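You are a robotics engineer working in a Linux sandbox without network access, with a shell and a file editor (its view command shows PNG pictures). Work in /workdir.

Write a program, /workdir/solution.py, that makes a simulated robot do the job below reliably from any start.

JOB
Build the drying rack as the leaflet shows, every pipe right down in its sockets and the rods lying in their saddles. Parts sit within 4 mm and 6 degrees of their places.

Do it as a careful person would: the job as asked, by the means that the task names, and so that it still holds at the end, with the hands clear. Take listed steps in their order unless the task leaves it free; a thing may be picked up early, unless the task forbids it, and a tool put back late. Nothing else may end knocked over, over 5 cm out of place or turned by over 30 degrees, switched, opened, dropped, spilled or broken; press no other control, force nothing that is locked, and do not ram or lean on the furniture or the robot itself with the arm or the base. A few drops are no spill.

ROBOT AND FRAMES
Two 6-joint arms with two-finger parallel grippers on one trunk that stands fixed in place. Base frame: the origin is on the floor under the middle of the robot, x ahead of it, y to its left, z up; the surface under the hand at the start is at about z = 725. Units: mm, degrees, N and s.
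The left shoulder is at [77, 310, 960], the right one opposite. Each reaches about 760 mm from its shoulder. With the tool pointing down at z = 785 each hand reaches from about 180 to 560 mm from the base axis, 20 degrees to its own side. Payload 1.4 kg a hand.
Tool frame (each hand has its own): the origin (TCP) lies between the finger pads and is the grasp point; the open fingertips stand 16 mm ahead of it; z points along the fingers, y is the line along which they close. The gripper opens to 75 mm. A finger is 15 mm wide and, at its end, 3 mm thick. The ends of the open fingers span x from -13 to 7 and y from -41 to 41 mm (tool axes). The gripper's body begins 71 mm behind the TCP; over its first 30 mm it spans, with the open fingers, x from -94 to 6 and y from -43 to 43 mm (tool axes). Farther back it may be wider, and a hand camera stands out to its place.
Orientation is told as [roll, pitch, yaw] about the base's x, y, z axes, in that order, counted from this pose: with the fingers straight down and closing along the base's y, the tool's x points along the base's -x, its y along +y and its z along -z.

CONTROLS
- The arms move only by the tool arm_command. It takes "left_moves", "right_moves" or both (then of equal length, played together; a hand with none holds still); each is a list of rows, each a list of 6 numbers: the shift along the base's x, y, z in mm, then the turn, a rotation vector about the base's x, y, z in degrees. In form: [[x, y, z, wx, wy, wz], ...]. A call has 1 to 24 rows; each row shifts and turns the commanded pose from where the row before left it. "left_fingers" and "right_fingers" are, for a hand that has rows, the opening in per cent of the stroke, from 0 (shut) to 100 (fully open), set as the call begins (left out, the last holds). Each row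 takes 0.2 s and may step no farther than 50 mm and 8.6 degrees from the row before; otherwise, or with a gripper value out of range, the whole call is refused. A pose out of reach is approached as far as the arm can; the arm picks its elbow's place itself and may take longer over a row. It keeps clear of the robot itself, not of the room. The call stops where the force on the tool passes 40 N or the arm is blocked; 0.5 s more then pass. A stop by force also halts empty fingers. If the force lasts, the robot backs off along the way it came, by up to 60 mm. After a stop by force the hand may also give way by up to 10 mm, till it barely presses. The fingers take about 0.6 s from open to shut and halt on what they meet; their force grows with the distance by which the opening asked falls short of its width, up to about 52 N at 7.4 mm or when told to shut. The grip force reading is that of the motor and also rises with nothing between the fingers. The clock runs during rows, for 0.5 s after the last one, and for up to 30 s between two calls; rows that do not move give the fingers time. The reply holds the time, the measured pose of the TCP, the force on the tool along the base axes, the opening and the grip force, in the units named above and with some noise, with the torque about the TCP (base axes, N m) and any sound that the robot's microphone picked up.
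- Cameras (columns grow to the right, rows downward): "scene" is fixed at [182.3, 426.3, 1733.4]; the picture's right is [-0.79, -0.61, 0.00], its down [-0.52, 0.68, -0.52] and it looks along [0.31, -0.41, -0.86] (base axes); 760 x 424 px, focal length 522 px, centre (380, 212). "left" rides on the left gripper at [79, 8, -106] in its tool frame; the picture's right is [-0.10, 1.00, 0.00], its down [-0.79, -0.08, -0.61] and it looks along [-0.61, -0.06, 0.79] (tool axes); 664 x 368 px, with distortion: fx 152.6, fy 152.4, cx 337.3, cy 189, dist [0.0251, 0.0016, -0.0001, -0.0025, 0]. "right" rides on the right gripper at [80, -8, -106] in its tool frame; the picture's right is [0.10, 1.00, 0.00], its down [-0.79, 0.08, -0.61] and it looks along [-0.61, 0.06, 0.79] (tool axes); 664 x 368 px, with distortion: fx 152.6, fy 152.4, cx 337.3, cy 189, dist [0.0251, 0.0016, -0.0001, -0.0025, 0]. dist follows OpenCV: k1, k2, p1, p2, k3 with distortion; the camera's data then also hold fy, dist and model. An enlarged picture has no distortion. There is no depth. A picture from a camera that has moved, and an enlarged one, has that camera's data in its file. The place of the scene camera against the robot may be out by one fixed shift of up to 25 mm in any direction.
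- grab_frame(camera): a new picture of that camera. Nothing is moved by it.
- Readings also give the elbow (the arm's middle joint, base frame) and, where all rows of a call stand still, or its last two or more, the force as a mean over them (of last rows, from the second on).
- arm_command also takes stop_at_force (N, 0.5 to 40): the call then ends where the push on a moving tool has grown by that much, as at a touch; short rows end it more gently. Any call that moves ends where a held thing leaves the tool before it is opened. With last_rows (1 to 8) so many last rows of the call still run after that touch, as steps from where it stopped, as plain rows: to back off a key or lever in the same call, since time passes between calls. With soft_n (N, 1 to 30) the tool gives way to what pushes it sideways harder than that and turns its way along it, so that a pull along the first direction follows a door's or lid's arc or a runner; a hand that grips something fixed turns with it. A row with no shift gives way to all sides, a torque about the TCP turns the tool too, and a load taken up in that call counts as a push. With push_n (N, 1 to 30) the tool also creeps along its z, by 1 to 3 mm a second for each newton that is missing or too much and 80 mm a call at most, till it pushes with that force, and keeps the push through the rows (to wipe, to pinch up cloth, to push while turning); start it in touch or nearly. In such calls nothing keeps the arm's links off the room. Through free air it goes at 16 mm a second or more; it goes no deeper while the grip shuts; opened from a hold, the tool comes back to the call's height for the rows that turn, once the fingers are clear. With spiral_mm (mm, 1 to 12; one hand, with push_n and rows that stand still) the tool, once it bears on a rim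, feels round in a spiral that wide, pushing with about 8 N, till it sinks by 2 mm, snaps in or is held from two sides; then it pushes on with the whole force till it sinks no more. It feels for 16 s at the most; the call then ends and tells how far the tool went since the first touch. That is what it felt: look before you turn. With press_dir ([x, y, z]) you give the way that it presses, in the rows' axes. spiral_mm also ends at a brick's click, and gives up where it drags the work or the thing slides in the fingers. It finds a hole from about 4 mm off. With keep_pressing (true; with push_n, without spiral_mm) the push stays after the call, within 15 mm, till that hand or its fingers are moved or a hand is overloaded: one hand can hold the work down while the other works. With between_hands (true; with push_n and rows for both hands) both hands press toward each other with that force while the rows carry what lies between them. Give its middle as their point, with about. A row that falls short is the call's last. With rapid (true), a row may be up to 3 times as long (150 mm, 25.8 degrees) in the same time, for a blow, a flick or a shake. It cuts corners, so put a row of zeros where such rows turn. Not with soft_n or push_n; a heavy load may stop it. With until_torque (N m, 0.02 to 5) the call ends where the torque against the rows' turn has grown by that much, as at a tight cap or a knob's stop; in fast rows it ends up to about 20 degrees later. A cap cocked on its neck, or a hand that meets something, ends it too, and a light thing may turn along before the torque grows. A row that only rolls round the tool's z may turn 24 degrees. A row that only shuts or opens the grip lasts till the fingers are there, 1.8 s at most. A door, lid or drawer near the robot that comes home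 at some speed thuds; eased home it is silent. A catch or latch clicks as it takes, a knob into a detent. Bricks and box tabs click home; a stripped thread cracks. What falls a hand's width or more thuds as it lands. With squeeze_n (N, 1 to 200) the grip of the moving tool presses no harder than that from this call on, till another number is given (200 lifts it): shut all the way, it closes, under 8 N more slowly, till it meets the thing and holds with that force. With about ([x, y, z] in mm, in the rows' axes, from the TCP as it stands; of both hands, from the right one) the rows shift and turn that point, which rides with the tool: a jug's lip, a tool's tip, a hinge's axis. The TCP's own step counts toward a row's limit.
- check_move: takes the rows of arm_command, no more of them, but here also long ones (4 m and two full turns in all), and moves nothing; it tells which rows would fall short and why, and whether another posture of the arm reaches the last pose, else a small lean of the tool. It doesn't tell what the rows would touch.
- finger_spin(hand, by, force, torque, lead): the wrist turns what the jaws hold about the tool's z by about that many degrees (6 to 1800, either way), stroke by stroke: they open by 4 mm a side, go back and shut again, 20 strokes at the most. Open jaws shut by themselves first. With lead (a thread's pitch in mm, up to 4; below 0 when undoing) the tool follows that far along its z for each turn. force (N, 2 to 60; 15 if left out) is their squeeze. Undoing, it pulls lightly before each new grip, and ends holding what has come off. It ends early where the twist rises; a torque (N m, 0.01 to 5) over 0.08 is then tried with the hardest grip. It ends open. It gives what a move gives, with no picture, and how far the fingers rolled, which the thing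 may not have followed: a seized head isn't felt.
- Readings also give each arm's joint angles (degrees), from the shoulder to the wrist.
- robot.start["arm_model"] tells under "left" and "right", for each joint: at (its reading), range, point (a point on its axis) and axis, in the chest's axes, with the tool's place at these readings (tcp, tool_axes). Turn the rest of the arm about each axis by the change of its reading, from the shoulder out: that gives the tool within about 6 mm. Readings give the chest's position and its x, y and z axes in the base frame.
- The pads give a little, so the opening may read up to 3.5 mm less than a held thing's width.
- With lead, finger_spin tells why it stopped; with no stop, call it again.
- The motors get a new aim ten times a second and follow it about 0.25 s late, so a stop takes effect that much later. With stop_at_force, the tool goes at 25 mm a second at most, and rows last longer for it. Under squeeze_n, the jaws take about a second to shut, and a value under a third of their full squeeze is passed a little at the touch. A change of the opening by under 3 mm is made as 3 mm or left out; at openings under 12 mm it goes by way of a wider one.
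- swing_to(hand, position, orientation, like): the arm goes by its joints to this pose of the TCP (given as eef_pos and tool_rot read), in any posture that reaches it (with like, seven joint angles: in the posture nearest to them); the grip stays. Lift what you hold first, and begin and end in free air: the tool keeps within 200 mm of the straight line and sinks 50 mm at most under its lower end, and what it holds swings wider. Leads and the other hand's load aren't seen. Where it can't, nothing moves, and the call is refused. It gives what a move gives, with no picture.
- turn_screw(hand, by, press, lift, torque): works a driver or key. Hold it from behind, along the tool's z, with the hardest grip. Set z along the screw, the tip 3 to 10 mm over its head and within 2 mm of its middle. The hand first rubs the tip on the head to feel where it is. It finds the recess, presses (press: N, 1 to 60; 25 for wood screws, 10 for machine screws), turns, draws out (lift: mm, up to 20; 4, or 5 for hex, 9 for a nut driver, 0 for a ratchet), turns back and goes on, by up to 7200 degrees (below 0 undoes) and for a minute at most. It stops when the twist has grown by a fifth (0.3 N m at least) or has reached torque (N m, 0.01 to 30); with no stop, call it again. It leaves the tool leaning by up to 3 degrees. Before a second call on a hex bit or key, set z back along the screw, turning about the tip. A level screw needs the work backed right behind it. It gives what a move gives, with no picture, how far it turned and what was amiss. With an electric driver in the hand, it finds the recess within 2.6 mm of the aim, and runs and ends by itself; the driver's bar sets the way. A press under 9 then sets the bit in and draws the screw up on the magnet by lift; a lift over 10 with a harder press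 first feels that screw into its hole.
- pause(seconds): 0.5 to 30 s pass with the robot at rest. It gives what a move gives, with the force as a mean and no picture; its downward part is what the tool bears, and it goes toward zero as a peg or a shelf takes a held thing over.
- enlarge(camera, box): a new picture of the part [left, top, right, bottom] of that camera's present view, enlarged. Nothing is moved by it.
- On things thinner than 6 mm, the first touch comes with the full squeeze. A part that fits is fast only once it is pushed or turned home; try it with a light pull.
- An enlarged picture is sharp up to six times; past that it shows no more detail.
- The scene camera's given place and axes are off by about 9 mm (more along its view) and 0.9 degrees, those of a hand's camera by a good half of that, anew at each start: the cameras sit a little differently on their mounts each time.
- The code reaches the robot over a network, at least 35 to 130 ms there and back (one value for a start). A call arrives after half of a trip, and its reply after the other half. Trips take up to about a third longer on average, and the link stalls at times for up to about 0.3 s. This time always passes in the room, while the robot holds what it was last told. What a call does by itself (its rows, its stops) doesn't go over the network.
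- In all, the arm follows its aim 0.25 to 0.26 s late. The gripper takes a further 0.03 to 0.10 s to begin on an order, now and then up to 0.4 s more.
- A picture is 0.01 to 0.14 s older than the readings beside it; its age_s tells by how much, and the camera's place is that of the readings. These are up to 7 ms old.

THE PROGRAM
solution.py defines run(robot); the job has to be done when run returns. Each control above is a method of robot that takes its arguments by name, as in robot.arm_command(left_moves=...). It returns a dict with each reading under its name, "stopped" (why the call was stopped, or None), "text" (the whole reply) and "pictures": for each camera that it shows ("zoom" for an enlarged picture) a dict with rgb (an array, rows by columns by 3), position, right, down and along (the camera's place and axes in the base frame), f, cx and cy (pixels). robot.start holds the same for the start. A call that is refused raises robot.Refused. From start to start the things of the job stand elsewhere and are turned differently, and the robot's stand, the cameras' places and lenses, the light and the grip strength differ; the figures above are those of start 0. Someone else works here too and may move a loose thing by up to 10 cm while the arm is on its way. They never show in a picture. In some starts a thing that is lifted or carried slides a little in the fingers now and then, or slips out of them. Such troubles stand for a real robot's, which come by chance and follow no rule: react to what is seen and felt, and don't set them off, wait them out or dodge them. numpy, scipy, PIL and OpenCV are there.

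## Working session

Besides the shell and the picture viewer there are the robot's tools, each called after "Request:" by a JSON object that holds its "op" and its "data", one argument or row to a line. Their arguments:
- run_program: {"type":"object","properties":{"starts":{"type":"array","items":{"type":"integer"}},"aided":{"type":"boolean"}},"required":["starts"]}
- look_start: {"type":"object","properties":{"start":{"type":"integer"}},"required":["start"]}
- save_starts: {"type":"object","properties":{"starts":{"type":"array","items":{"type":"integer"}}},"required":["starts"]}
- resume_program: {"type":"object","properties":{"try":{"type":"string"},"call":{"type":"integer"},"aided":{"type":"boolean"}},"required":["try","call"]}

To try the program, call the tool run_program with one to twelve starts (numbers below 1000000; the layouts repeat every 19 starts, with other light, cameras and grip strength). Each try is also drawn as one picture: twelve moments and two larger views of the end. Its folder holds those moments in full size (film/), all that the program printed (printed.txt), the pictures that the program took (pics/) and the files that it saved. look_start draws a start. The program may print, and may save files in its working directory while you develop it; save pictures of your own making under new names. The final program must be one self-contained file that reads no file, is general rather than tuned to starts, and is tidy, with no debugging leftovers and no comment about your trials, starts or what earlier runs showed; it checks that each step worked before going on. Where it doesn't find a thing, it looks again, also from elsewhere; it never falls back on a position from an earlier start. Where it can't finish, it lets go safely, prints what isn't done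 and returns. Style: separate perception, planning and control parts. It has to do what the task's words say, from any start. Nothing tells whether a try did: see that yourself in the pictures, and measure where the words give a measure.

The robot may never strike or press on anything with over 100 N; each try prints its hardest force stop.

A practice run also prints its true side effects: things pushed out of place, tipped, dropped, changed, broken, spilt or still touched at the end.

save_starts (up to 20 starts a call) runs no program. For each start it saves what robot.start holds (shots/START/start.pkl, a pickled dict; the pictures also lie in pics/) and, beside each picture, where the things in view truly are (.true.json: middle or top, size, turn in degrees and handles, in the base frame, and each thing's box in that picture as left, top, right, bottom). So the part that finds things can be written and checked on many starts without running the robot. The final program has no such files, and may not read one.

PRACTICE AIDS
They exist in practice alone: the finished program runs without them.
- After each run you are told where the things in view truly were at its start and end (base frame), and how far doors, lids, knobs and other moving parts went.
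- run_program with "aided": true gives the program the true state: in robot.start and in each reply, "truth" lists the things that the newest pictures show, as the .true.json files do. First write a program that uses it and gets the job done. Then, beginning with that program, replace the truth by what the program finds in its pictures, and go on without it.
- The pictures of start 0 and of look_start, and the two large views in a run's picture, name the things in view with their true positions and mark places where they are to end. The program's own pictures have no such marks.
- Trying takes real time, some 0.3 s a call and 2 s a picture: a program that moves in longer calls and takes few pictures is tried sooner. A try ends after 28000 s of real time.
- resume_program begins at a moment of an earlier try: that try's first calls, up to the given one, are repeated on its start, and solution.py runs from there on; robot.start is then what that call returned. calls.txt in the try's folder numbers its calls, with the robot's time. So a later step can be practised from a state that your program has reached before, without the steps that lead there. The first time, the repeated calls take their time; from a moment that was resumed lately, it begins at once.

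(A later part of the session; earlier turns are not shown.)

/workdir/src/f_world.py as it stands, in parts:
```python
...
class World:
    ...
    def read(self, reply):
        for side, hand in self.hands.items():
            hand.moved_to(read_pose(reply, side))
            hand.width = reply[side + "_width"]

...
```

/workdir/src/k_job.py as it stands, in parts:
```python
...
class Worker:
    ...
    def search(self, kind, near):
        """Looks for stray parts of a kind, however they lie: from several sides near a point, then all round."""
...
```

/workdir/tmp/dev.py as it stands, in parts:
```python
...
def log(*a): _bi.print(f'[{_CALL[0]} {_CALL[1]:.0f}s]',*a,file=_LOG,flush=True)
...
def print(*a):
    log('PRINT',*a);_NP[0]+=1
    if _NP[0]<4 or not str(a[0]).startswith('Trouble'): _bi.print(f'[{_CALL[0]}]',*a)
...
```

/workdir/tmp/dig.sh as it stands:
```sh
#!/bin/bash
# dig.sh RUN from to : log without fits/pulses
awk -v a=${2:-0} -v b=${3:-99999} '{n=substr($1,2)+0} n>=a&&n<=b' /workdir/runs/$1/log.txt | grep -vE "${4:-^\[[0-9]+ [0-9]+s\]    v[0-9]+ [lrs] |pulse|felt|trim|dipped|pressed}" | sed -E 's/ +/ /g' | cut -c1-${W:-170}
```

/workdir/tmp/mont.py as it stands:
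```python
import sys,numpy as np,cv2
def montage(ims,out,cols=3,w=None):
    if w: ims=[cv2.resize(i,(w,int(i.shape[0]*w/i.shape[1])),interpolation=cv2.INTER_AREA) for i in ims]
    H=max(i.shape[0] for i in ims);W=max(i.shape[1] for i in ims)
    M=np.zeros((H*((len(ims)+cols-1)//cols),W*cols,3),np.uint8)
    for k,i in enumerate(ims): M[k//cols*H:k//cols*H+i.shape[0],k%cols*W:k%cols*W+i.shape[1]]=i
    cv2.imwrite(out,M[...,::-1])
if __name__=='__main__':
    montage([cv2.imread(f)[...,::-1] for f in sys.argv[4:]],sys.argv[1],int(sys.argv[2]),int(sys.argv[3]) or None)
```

```bash
cd /workdir; W=120 tmp/dig.sh 028_start240 634 790 'pulse|stops so far|base s|rail#20\?' | cut -c1-125 | head -130
```

```text
[634 1120s] v155 r f261 elbow rail#20 s0.66 w0.65 n190 sh0.74 z1.0 d[ 0.7 0.4 0.8 -0.3 0.2 0.1]
[634 1120s] picked w 20.1 [-3.6 -0. 8.1]
[634 1120s] INSERT right elbow rail [-120. 0. 226.] [ 505.2 -222.4 950.5]
[638 1132s] felt [0.29 1.37 0.63 0.63 0.63 0.42]
[639 1132s] v156 r f224 short pipe#15 s0.68 w0.67 n25 sh0.30 z2.2 d[-1.4 2.1 -0.3 -0.3 -0.4 -0.2]
[639 1132s] v156 r f224 elbow rail#20 s0.67 w0.66 n162 sh0.74 z0.5 d[-0. -0. 0.2 0.1 -0.3 0.1]
[640 1132s] v157 s f2695 short pipe#13 s0.57 w0.56 n66 sh0.52 z3.3 d[-1.7 2.7 -0.5 -0.2 -0.1 -0.1]
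[640 1132s] v157 s f2695 short pipe#13? s0.69 w0.69 n51 sh0.40 z1.1 d[ 0.1 5.2 -1. -0.5 0.6 -0. ]
[640 1132s] v157 s f2695 short pipe#15 s0.64 w0.62 n73 sh0.56 z2.7 d[-1.2 1.6 -0.1 -0.4 -0.4 -0.1]
[640 1132s] v157 s f2695 elbow rail#20 s0.58 w0.53 n273 sh0.83 z1.6 d[-0.7 0.7 0.6 0.2 0.1 -0. ]
[642 1135s] v158 r f223 short pipe#15 s0.62 w0.62 n19 sh0.21 z0.4 d[-0.1 -0.2 0.1 0. 0. 0. ]
[642 1135s] v158 r f223 elbow rail#20 s0.63 w0.63 n162 sh0.75 z0.6 d[ 0.2 -0.1 -0.2 -0.1 -0. -0. ]
[645 1140s] trim 1.4 -> 0.5 in 3
[645 1140s] LOWER lean 23 [-0.8 0.3 8.5 0.8 0.1 5.4] [-3.5 -0. 7.7]
[646 1141s] dipped [ 501.3 -217.3 975.7] [-2.0, -0.8, 0.6]
[647 1142s] pressed 3 0 [ 501.4 -217.1 975.5] [-0.9, -0.1, 3.8]
[648 1146s] pressed 5 10 [ 505.6 -219. 972.4] [-1.4, -0.4, 3.9]
[649 1150s] pressed 5 16 [ 499.4 -222.3 967.1] [-3.4, -2.3, 3.0]
[652 1154s] pressed 6 0 [ 497.8 -221.2 966.5] [-2.5, -0.1, 5.9]
[653 1158s] pressed 6 10 [ 497.3 -223. 966.4] [-0.1, -0.8, 6.7]
[655 1159s] v159 r f223 short pipe#15 s0.00 w0.00 n24 sh0.24 z0.0 d[0. 0. 0. 0. 0. 0.]
[655 1159s] v159 r f223 elbow rail#20 s0.23 w0.19 n156 sh0.71 z1.0 d[-0.3 -0. 0.1 0. -0. 0.1]
[656 1159s] v160 s f2729 short pipe#13 s0.00 w0.00 n32 sh0.25 z0.0 d[0. 0. 0. 0. 0. 0.]
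[656 1159s] v160 s f2729 short pipe#13? s0.87 w0.87 n32 sh0.25 z0.8 d[ 4.5 0.3 -0.9 0.4 0.8 0. ]
[656 1159s] v160 s f2729 short pipe#15 s0.07 w0.07 n19 sh0.14 z0.0 d[ 0. -0. -0. -0. -0. 0.]
[656 1159s] v160 s f2729 elbow rail#20 s0.56 w0.52 n270 sh0.80 z2.7 d[-0.4 1.7 -0.2 -0.2 -0.8 0.2]
[656 1159s] -> False [ -7.1 -3.4 1.9 -0.5 -7.6 -16.7] [-1.2, -0.7, 0.9]
[656 1159s] EASEUP 39
[664 1171s] eased [ 0.1 -0.3 40.7 0.1 -0.3 0. ]
[665 1171s] v161 r f216 short pipe#15 s0.24 w0.24 n36 sh0.48 z0.1 d[-0. 0. 0. 0.1 0. -0. ]
[665 1171s] v161 r f216 short pipe#15? s0.65 w0.35 n50 sh0.69 z3.4 d[-6.1 -2.2 -0.1 -3.7 -7.4 -0.1]
[665 1171s] v161 r f216 elbow rail#20 s0.55 w0.53 n156 sh0.72 z0.9 d[ 0.2 -0.2 -0.3 0.2 0.4 -0. ]
[666 1171s] v162 s f2453 short pipe#13 s0.61 w0.42 n87 sh0.76 z3.6 d[-4.6 -1.9 -0.8 -0.4 -1.3 -0.2]
[666 1171s] v162 s f2453 short pipe#13? s0.72 w0.60 n87 sh0.76 z1.0 d[-5.3 -1.9 -0.7 -0.3 -0.7 -0. ]
[666 1171s] v162 s f2453 short pipe#15 s0.05 w0.03 n81 sh0.68 z0.2 d[-0.2 0. 0. 0. 0. -0. ]
[666 1171s] v162 s f2453 short pipe#15? s0.54 w0.13 n86 sh0.72 z3.5 d[ 9.9 -6.5 0.8 4.4 7.4 0. ]
[666 1171s] v162 s f2453 elbow rail#20 s0.54 w0.50 n249 sh0.82 z1.7 d[-1.3 -0.4 1.5 0. -0.5 0.2]
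[668 1175s] v163 r f216 short pipe#15 s0.63 w0.63 n19 sh0.26 z2.2 d[ 0.6 -1.1 0.1 0.1 0. 0.1]
[668 1175s] v163 r f216 elbow rail#20 s0.61 w0.61 n159 sh0.72 z1.1 d[-0.2 -0.1 0.1 -0. 0.1 0. ]
[676 1187s] trim 15.5 -> 14.5 in 7
[677 1187s] v164 r f217 elbow rail#20 s0.40 w0.31 n159 sh0.72 z0.7 d[-0.2 0.1 0.2 0.1 0. -0.1]
[685 1199s] trim 25.2 -> 23.5 in 7
[685 1199s] EASEUP 7
[689 1205s] TEXT heard: thud
[689 1205s] SOUND ['heard: thud']
[690 1206s] eased [-2.5 -0.6 5.4 -0.3 1. 0.3]
[692 1210s] felt [0.44 1.33 0.6 0.51 0.82 0.57]
[693 1210s] v165 r f221 elbow rail#20 s0.62 w0.60 n157 sh0.73 z0.9 d[-0.1 -0.1 0.2 -0. 0.2 0. ]
[694 1210s] v166 s f2695 short pipe#13 s0.70 w0.69 n59 sh0.47 z0.3 d[-0. -0.2 0.2 -0. 0.1 -0. ]
[694 1210s] v166 s f2695 short pipe#15 s0.11 w0.00 n71 sh0.54 z1.0 d[ 0.7 -0.1 -0.1 -0.1 -0.2 0. ]
[694 1210s] v166 s f2695 short pipe#15? s0.18 w0.18 n106 sh0.81 z4.3 d[18.8 -6.3 0.2 1.6 1.3 0.1]
[694 1210s] v166 s f2695 elbow rail#20 s0.56 w0.55 n279 sh0.83 z0.8 d[-0.4 -0.4 0.4 0.2 0.2 -0.1]
[696 1213s] v167 r f220 short pipe#15 s0.76 w0.76 n38 sh0.46 z3.2 d[-0.4 2.4 -0.2 -0.9 0.4 -0.4]
[696 1213s] v167 r f220 elbow rail#20 s0.63 w0.61 n156 sh0.73 z0.6 d[ 0.1 -0.1 -0. -0. 0. 0. ]
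[699 1218s] trim 4.8 -> 0.9 in 3
[699 1218s] LOWER lean 21 [-5.9 3. 9.6 6.8 0.9 6. ] [-3.6 0.1 7.3]
[700 1220s] dipped [ 495.9 -215.2 975.9] [-1.7, 0.3, 1.2]
[701 1221s] pressed 3 0 [ 496. -215.6 975.4] [-2.6, -0.8, 0.1]
[702 1224s] pressed 5 10 [ 498.7 -216.9 973.4] [1.1, -0.1, 4.0]
[702 1224s] -> False [-2.4 -0.4 -1.5 10.5 -1.1 -4.3] [1.1, -0.1, 4.0]
[702 1224s] EASEUP 26
[710 1234s] eased [ 1.4 -0.7 26.7 0.2 -0. -0.1]
[711 1234s] v168 r f220 short pipe#15 s0.34 w0.34 n18 sh0.62 z1.5 d[ 0.2 1. -0.1 -0.4 0.2 -0.1]
[711 1234s] v168 r f220 elbow rail#20 s0.59 w0.56 n158 sh0.73 z0.8 d[ 0. -0.1 -0.1 -0. -0.8 0.2]
[712 1234s] v169 s f2538 short pipe#13 s0.65 w0.61 n81 sh0.68 z0.6 d[ 0.7 0.4 -0.7 0.3 -0.2 0. ]
[712 1234s] v169 s f2538 short pipe#15 s0.00 w0.00 n90 sh0.73 z0.8 d[ 0.4 -0.2 0.1 -0. -0.1 0. ]
[712 1234s] v169 s f2538 short pipe#15? s0.17 w0.15 n91 sh0.74 z3.7 d[17. -5.5 0.2 1.5 4.2 -0. ]
[712 1234s] v169 s f2538 elbow rail#20 s0.59 w0.56 n253 sh0.82 z2.7 d[-1.2 2. 0.9 -0.1 -0. -0.2]
[714 1238s] v170 r f219 short pipe#15 s0.71 w0.71 n39 sh0.48 z1.5 d[ 0.7 0.2 0. -0.6 0.3 -0.1]
[714 1238s] v170 r f219 elbow rail#20 s0.59 w0.58 n157 sh0.73 z0.9 d[ 0.2 -0.2 -0.2 -0. -0. 0. ]
[718 1245s] trim 1.8 -> 0.7 in 4
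[718 1245s] LOWER lean 21 [-6.6 -0.8 10.3 5.9 -2.9 6.4] [-3.4 0.1 7.2]
[719 1246s] dipped [ 496.3 -218.2 975.6] [-2.1, -0.8, 0.3]
[720 1248s] pressed 3 0 [ 496.4 -217.7 975.2] [-2.0, -0.3, 0.8]
[721 1251s] pressed 5 10 [ 500.6 -216.4 972.4] [-2.1, -0.6, 1.5]
[721 1251s] -> False [-0.7 0.4 -2.3 11.9 -0.9 -5.6] [-2.1, -0.6, 1.5]
[721 1251s] EASEUP 28
[729 1261s] eased [ 1.1 1.7 28.9 0.3 -0.3 -0.1]
[730 1261s] v171 r f219 short pipe#15 s0.23 w0.23 n19 sh0.68 z0.3 d[-0.1 0.2 -0. -0.1 -0.1 -0. ]
[730 1261s] v171 r f219 elbow rail#20 s0.63 w0.61 n156 sh0.72 z0.6 d[ 0.1 -0.1 0. -0.1 -0.8 0.2]
[731 1261s] v172 s f2509 short pipe#13 s0.65 w0.56 n87 sh0.74 z0.5 d[ 0.1 0.4 -0.7 -0.1 -0. -0. ]
[731 1261s] v172 s f2509 short pipe#15 s0.02 w0.00 n94 sh0.76 z0.4 d[ 0.3 -0.1 -0. -0. -0.1 0. ]
[731 1261s] v172 s f2509 short pipe#15? s0.18 w0.17 n92 sh0.75 z3.7 d[17.1 -5.1 0.2 1.3 3.9 0. ]
[731 1261s] v172 s f2509 elbow rail#20 s0.57 w0.53 n253 sh0.83 z1.3 d[-0.8 -0.5 0.6 0.2 0.2 -0.2]
[733 1265s] v173 r f218 short pipe#15 s0.80 w0.80 n37 sh0.46 z2.5 d[ 0.2 1.7 -0.3 -0.8 -0.1 -0.1]
[733 1265s] v173 r f218 elbow rail#20 s0.59 w0.58 n156 sh0.72 z0.5 d[ 0.1 -0.1 -0.1 -0. -0.1 0. ]
[738 1272s] trim 2.8 -> 0.6 in 5
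[738 1272s] LOWER lean 20 [-8. 1.3 8.5 4.6 -0.6 6. ] [-3.5 0.1 7.2]
[739 1274s] dipped [ 494.5 -214.9 976.2] [-1.2, -1.7, 0.6]
[740 1275s] pressed 3 0 [ 495.2 -215.1 976.1] [-1.9, -0.5, 1.2]
[741 1279s] pressed 5 10 [ 499.1 -216.2 971.3] [0.2, -0.2, 4.3]
[741 1279s] -> False [-2.5 -0.9 -3.8 10.3 -1.6 -6.3] [0.2, -0.2, 4.3]
[741 1279s] EASEUP 28
[749 1289s] eased [ 2.7 1.1 27.6 0.3 -0.3 -0. ]
[750 1289s] v174 r f218 short pipe#15 s0.25 w0.25 n18 sh0.64 z0.8 d[ 0. 0.6 -0. -0.3 0. -0.1]
[750 1289s] v174 r f218 elbow rail#20 s0.55 w0.51 n163 sh0.73 z1.6 d[ 1.3 -0.2 0.1 -0.1 -2.1 0.5]
[751 1289s] v175 s f2553 short pipe#13 s0.67 w0.59 n89 sh0.75 z0.5 d[ 0.6 0.3 -0.8 -0.1 0. -0. ]
[751 1289s] v175 s f2553 short pipe#15 s0.01 w0.00 n92 sh0.74 z0.1 d[ 0.1 -0. 0. 0. 0. -0. ]
[751 1289s] v175 s f2553 short pipe#15? s0.17 w0.16 n90 sh0.73 z3.7 d[17.2 -5.7 0.2 1.3 4. -0. ]
[751 1289s] v175 s f2553 elbow rail#20 s0.56 w0.52 n256 sh0.82 z2.4 d[-2.3 0.5 1.3 0.1 -0.2 -0.1]
[753 1292s] v176 r f216 short pipe#15 s0.13 w0.13 n15 sh0.52 z0.3 d[ 0.2 0. -0. -0. 0.1 -0. ]
[753 1292s] v176 r f216 elbow rail#20 s0.55 w0.54 n159 sh0.73 z1.2 d[-0.5 0. 0.2 -0.1 0.1 0. ]
[761 1304s] trim 7.5 -> 1.9 in 7
[762 1304s] v177 r f216 short pipe#15 s0.17 w0.17 n11 sh0.38 z0.3 d[ 0.2 -0.1 0. 0. 0.1 -0. ]
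[762 1304s] v177 r f216 elbow rail#20 s0.56 w0.54 n162 sh0.73 z1.5 d[-0.4 -0. 0.2 -0.1 0. 0.1]
[764 1308s] trim 2.0 -> 0.9 in 2
[764 1308s] LOWER lean 19 [-3.9 0.7 9.2 8.9 -1.6 6.7] [-4.1 0.1 7. ]
[765 1310s] dipped [ 499.3 -214.9 973.3] [-1.9, -0.7, -1.6]
[765 1310s] -> False [-2.4 1.4 -3.1 10.4 -1. -2.8] [-1.9, -0.7, -1.6]
[765 1310s] EASEUP 25
[773 1320s] eased [40.3 13. 22.8 2.8 -9.1 -0.1]
[773 1320s] PRINT Trouble: the elbow rail did not go in.
[773 1320s] RECOVER Failed('the elbow rail did not go in') File "solution.py", line 2405, in g r=f(self,*a,**k) File "so
[779 1335s] v178 l f304 block s0.95 w0.95 n18 sh0.53 z0.7 d[-0.2 -0.4 -0.4 -0. 0.1 0. ]
[779 1335s] v178 l f304 rod#22 s0.29 w0.16 n48 sh0.35 z0.3 d[ 0.1 -0.1 0.3 -0. 0. 0. ]
[779 1335s] v178 l f304 rod#22? s0.37 w0.09 n47 sh0.34 z0.4 d[ 2.5 -1.6 -0. -0. -0. 1.5]
[779 1335s] v178 l f304 rod#23 s0.54 w0.13 n74 sh0.54 z1.2 d[-0.2 -0.3 1.5 -0.2 -0. -0. ]
[779 1335s] v178 l f304 rod#23? s0.62 w0.21 n75 sh0.55 z0.6 d[-3. -4.5 0.1 -0. -0. 0.7]
[780 1335s] v179 l f291 long pipe#9 s0.68 w0.68 n18 sh0.26 z0.5 d[ 0.3 0.2 -0.1 0. -0. 0. ]
[780 1335s] v179 l f291 long pipe#12 s0.84 w0.84 n22 sh0.33 z0.8 d[ 0.4 -0. -0.2 -0. 0. 0. ]
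[780 1335s] v179 l f291 long pipe#11 s0.81 w0.81 n18 sh0.26 z0.5 d[ 0.1 0.3 0. 0. -0. -0. ]
[780 1335s] v179 l f291 tee rail#17 s0.54 w0.52 n102 sh0.62 z0.4 d[-0.4 0.2 0.5 -0. -0.1 -0. ]
[780 1335s] v179 l f291 tee rail#17? s0.56 w0.53 n105 sh0.64 z0.6 d[-0.4 0.3 0.6 -1.3 -0.7 0.2]
[780 1335s] v179 l f291 tee rail#18 s0.70 w0.45 n45 sh0.26 z0.3 d[-0. 0.1 -0.2 -0. -0. -0. ]
[780 1335s] v179 l f291 rod#24 s0.65 w0.38 n105 sh0.82 z1.4 d[ 0.8 -0.8 1.7 0.4 -0. 0.1]
[780 1335s] v179 l f291 rod#24? s0.68 w0.48 n105 sh0.82 z0.7 d[ 2.6 -1.3 0.9 0.6 0.6 -0.3]
[780 1335s] v179 l f291 rod#21 s0.65 w0.42 n109 sh0.80 z1.7 d[ 0.1 2.8 2.6 -0.6 0.1 -0.1]
[780 1335s] v179 l f291 rod#21? s0.73 w0.57 n102 sh0.76 z0.7 d[ 2.2 -1.3 0. -0.8 0.7 -0.2]
[780 1335s] v179 l f291 short pipe#13 s0.49 w0.47 n44 sh0.76 z0.6 d[-0.4 -0.3 1.4 -0.1 0.1 -0. ]
[780 1335s] v179 l f291 short pipe#13? s0.50 w0.47 n44 sh0.76 z0.5 d[ 0.4 -1.4 0.9 0.8 0.5 0. ]
```

```bash
cd /workdir; cat > tmp/t25.py <<'EOF'
import glob,re,collections
tot=collections.Counter()
for f in sorted(glob.glob('/workdir/runs/02[678]_start*/log.txt')):
    L=open(f).read().split('\n');cur=None;out=[]
    for l in L:
        m=re.search(r'^\[(\d+).*INSERT (\w+) (\w+ ?\w*?) \[',l)
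        if m: cur=[m[3].strip(),m[2][0],m[1],''];out.append(cur)
        if cur and 'LOWER' in l: cur[3]+=' L'+re.search(r'lean (\d+)',l)[1]+':'
        if cur and 'pressed' in l: cur[3]+='p' if re.search(r'pressed \d+ 0 ',l) else 's' if re.search(r'pressed \d+ 10 ',l) else 'r'
        if cur and '  -> ' in l: cur[3]+='+' if 'True' in l else 'X'
    for c in out:
        tot[c[0],'n']+=1;tot[c[0],'X']+='X' in c[3];tot[c[0],'r']+='r' in c[3];tot[c[0],'s']+='s' in c[3]
    print(f[14:26],' | '.join(f'{c[0][0]}{c[1]}@{c[2]}{c[3]}' for c in out if 'rail' in c[0]))
print(sorted(tot.items()))
EOF
python3 tmp/t25.py | cut -c1-230
```

```text
026_start226 
027_start228 tl@179 L52:pp+ | tl@211 L31:p+ | er@499 L11:pp+ | el@536 L61:pp+ | er@581 L23:p+
027_start229 tl@158 L36:pp+ | tl@196 L15:p+ | er@453 L51:psrsp+ | er@485 L31:p+
027_start230 tl@192 L37:pp+ | tl@224 L1:p+ | er@459 L22:pp+ | er@497 L44:psX L42:p+
027_start234 tl@183 L20:p+ | tl@216 L41:p+ | er@455 L52:p+ | el@497 L53:pp+ | er@544 L53:pp+
027_start235 tl@169 L31:p+ | tl@201 L1:pp+ | er@463 L32:pp+ | el@501 L33:p+ | er@533 L24:pp+
027_start237 tl@202 L32:pp+ | tl@233 L23:p+ | er@467 L31:pp+ | el@508 L36:p+ | er@538 L31:pp+
027_start239 tl@239 L21:p+ | tr@277 L45:pp+ | tl@316 L35:p+ | er@617 L12:p+ | er@660 L48:pp+ | er@705 L22:p+
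027_start241 tl@174 L24:p+ | tl@211 L1:p+ | er@443 L31:p+ | el@486 L28:p+ | er@523 L31:pp+
027_start242 tl@176 L23:pp+ | tl@209 L11:p+ | er@575 L27:p+ | er@612 L29:pp+
027_start243 tl@173 L10:p+ | tl@202 L1:p+
027_start244 tr@184 L40:p+ | tl@218 L21:p+ | er@510 L42:pspssrssX L37:p+ | el@599 L51:pp+ | er@644 L42:p+
027_start245 tl@180 L20:pp+ | tl@216 L45:p+ | tl@261 L31:pp+ | er@521 L41:pp+ | el@569 L54:p+ | er@607 L41:pp+
028_start231 tl@205 L22:pp+ | tl@237 L1:p+ | er@495 L29:p+ | er@530 L12:psrps+
028_start232 tl@183 L39:p+ | tl@243 L44:p+ | er@475 L31:p+ | el@520 L33:p+ | er@552 L42:pp+
028_start233 tl@185 L40:psrp+ | tl@222 L11:p+ | er@481 L43:pp+ | er@528 L22:p+
028_start236 tl@185 L21:p+ | tl@222 L10:p+ | er@462 L32:pp+ | el@514 L24:p+ | er@550 L22:psp+ | er@621 L37:p+ | el@681 L37:pX L37:pX L37:pX L37:pX L38:pX L38:pX
028_start238 tl@193 L32:psp+ | tl@235 L2:pp+ | er@474 L54:psrp+ | er@519 L23:p+
028_start240 tl@207 L31:pp+ | tr@252 L34:p+ | tl@288 L40:p+ | er@595 L41:pp+ | er@634 L23:psrpsX L21:psX L21:psX L20:psX L19:X
028_start246 tl@183 L23:p+ | tl@214 L1:p+ | er@671 L42:pp+ | er@719 L12:pp+
028_start253 tl@168 L21:p+ | tl@206 L40:pp+ | er@452 L51:pp+ | el@501 L52:psX L53:psrX L53:pX
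028_start258 tl@195 L21:p+ | tl@234 L49:pp+ | tl@269 L32:pp+ | er@509 L21:p+ | er@548 L50:pp+ | er@582 L20:p+
028_start262 tl@186 L10:p+ | tl@223 L2:psrsX L3:psrsX L2:psrsX L1:psrsX L1:psrsX L2:psrsX | tl@374 L2:p+ | er@610 L42:pp+ | el@661 L16:p+ | er@695 L36:pp+
028_start263 tr@205 L41:p+ | tl@243 L21:p+ | er@496 L41:pp+ | el@545 L51:pp+ | er@578 L42:p+
028_start264 tl@209 L21:p+ | tl@244 L44:p+ | tl@287 L31:p+ | er@536 L40:pp+ | el@574 L51:pp+ | er@611 L41:p+
[(('elbow rail', 'X'), 5), (('elbow rail', 'n'), 62), (('elbow rail', 'r'), 6), (('elbow rail', 's'), 8), (('long pipe', 'X'), 0), (('long pipe', 'n'), 96), (('long pipe', 'r'), 2), (('long pipe', 's'), 9), (('rod', 'X'), 5), (('r
```

```bash
cd /workdir; python3 tmp/mont.py tmp/m.jpg 2 760 runs/028_start240/v156.jpg runs/028_start240/v157.jpg runs/028_start240/v158.jpg runs/028_start240/v160.jpg runs/028_start253/v125.jpg runs/028_start253/v126.jpg
```

```text
(no output)
```

View /workdir/tmp/m.jpg

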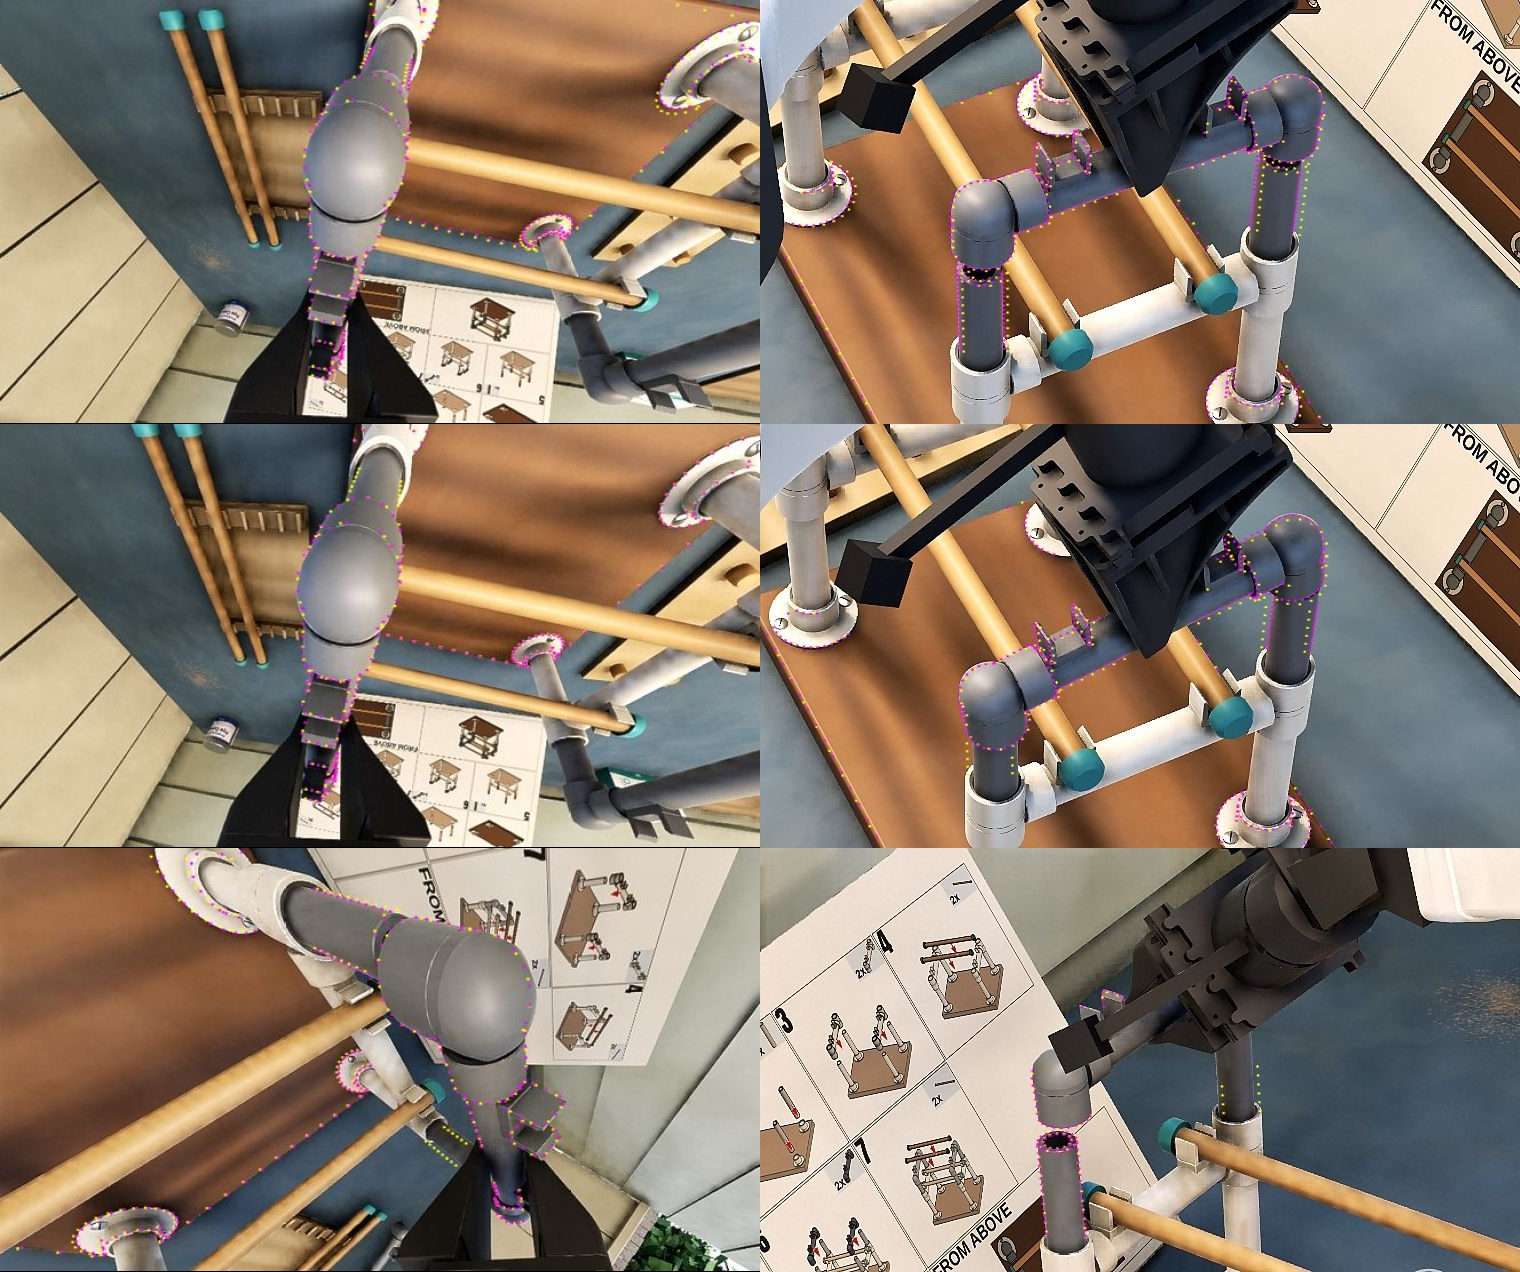

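```bash
cd /workdir; W=120 tmp/dig.sh 028_start262 223 392 'pulse|stops so far|base s|trim|eased|EASE|settle|rod|short|elbow|block' | cut -c1-120 | sed -n '1,30p;95,135p'
```

```text
[223 427s] v65 l f211 tee rail#17 s0.72 w0.69 n140 sh0.50 z0.6 d[-0.5 0. 0.2 0.6 -0. -0.2]
[223 427s] picked w 19.9 [-3. 0. -0.2]
[223 427s] INSERT left tee rail [120. 0. 137.] [233.2 124.4 862. ]
[227 439s] felt [0.41 0.78 0.78 0.57 0.64 0.51]
[228 439s] v66 l f211 tee rail#17 s0.78 w0.78 n141 sh0.50 z0.1 d[ 0. 0. -0. 0.1 -0.2 -0. ]
[229 439s] v67 s f3117 long pipe#10 s0.81 w0.72 n112 sh0.62 z0.5 d[-0.7 1. 0.3 -0. -0.1 -0. ]
[229 439s] v67 s f3117 long pipe#9 s0.23 w0.23 n37 sh0.23 z4.3 d[ 2.7 1.3 -0.3 0.1 -0.4 -0. ]
[229 439s] v67 s f3117 long pipe#9? s0.47 w0.47 n40 sh0.24 z2.1 d[ 5.3 3. -0. 0.1 -0.3 -0. ]
[229 439s] v67 s f3117 tee rail#17 s0.65 w0.65 n201 sh0.46 z1.1 d[ 1.8 -3.1 -0.3 0.1 -0.1 0. ]
[231 442s] v68 l f211 tee rail#17 s0.76 w0.73 n141 sh0.50 z0.4 d[-0. -0. -0.1 -0. 0.1 -0. ]
[236 449s] LOWER lean 2 [ 2.3 -0.9 5.6 1.5 -4.5 8.4] [-3. 0. -0.2]
[237 451s] dipped [236. 127. 882.4] [-0.5, 1.7, 6.0]
[238 452s] pressed 3 0 [235.9 126.6 882.6] [-0.6, -0.2, 2.0]
[239 455s] pressed 5 10 [234.1 124. 881. ] [0.0, 0.6, 5.1]
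[240 460s] pressed 5 16 [234.2 124. 881.4] [-0.1, 1.1, 5.3]
[241 463s] pressed 6 10 [234.3 124.2 881.3] [-1.0, 0.0, 5.9]
[241 463s] -> False [-1.3 -3.4 -3. -2.7 -6.9 1. ] [-1.0, 0.0, 5.9]
[249 472s] v69 l f211 tee rail#17 s0.77 w0.73 n141 sh0.50 z0.7 d[-0. -0.1 0.4 0.5 0. -0. ]
[250 472s] v70 s f2951 long pipe#10 s0.79 w0.68 n106 sh0.62 z0.4 d[-0.8 0.9 0.5 -0. -0.1 0. ]
[250 472s] v70 s f2951 long pipe#9 s0.47 w0.47 n38 sh0.24 z0.1 d[ 0.1 0.1 0. 0. -0. -0. ]
[250 472s] v70 s f2951 long pipe#9? s0.47 w0.47 n38 sh0.24 z0.0 d[ 0.1 0. 0. 0. -0. -0. ]
[250 472s] v70 s f2951 tee rail#17 s0.66 w0.58 n182 sh0.44 z1.4 d[ 1.8 -3.6 -0.8 0.3 -0.1 0. ]
[252 475s] v71 l f211 tee rail#17 s0.76 w0.72 n141 sh0.50 z0.2 d[-0. 0. 0. -0. 0. 0.]
[259 486s] LOWER lean 3 [ 2.6 -1.6 4.8 1.4 -5.2 9.7] [-3. 0. -0.4]
[260 487s] dipped [235.1 127.2 880.8] [-0.8, 1.3, 6.8]
[261 488s] pressed 3 0 [235.2 126.9 881. ] [0.1, 0.8, 2.8]
[262 492s] pressed 5 10 [234. 126.3 880.1] [0.7, 1.2, 3.7]
[263 496s] pressed 5 16 [231.4 126.5 877.3] [-0.7, 1.7, 4.6]
[264 500s] pressed 6 10 [230.7 125.9 876.9] [0.4, 1.1, 5.3]
[264 500s] -> False [-5.4 -2. -8.1 -6.3 -5.6 -2.1] [0.4, 1.1, 5.3]
[374 676s] INSERT left tee rail [120. 0. 137.] [233.1 124.6 862. ]
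[379 694s] felt [0.39 0.78 0.77 0.52 0.72 0.54]
[380 694s] v87 l f211 tee rail#17 s0.79 w0.75 n143 sh0.49 z0.8 d[ 0. 0. 0. -1. 0.6 0. ]
[381 694s] v88 s f3140 long pipe#10 s0.79 w0.69 n113 sh0.62 z0.7 d[-0.6 1.4 0.4 -0. 0.1 -0. ]
[381 694s] v88 s f3140 long pipe#9 s0.37 w0.37 n39 sh0.23 z1.9 d[ 0.5 2.7 -0. 2. 0.2 -0. ]
[381 694s] v88 s f3140 long pipe#9? s0.45 w0.45 n39 sh0.23 z0.7 d[ 1.7 1.2 -0. 0. 0.4 -0. ]
[381 694s] v88 s f3140 tee rail#17 s0.65 w0.62 n198 sh0.46 z1.0 d[ 1.2 -2.7 -0.5 0.1 -0.2 0. ]
[383 697s] v89 l f211 tee rail#17 s0.79 w0.74 n144 sh0.50 z0.4 d[-0. -0. -0. -0.1 0.1 -0. ]
[388 704s] LOWER lean 2 [ 2.3 -2. 4.8 2.2 -3.9 10. ] [-2.9 0. -0.7]
[389 706s] dipped [232.6 131.6 873.3] [-0.6, 0.3, -1.5]
[392 710s] pressed 6 0 [234.7 126. 861.6] [-1.3, 1.1, 6.7]
```

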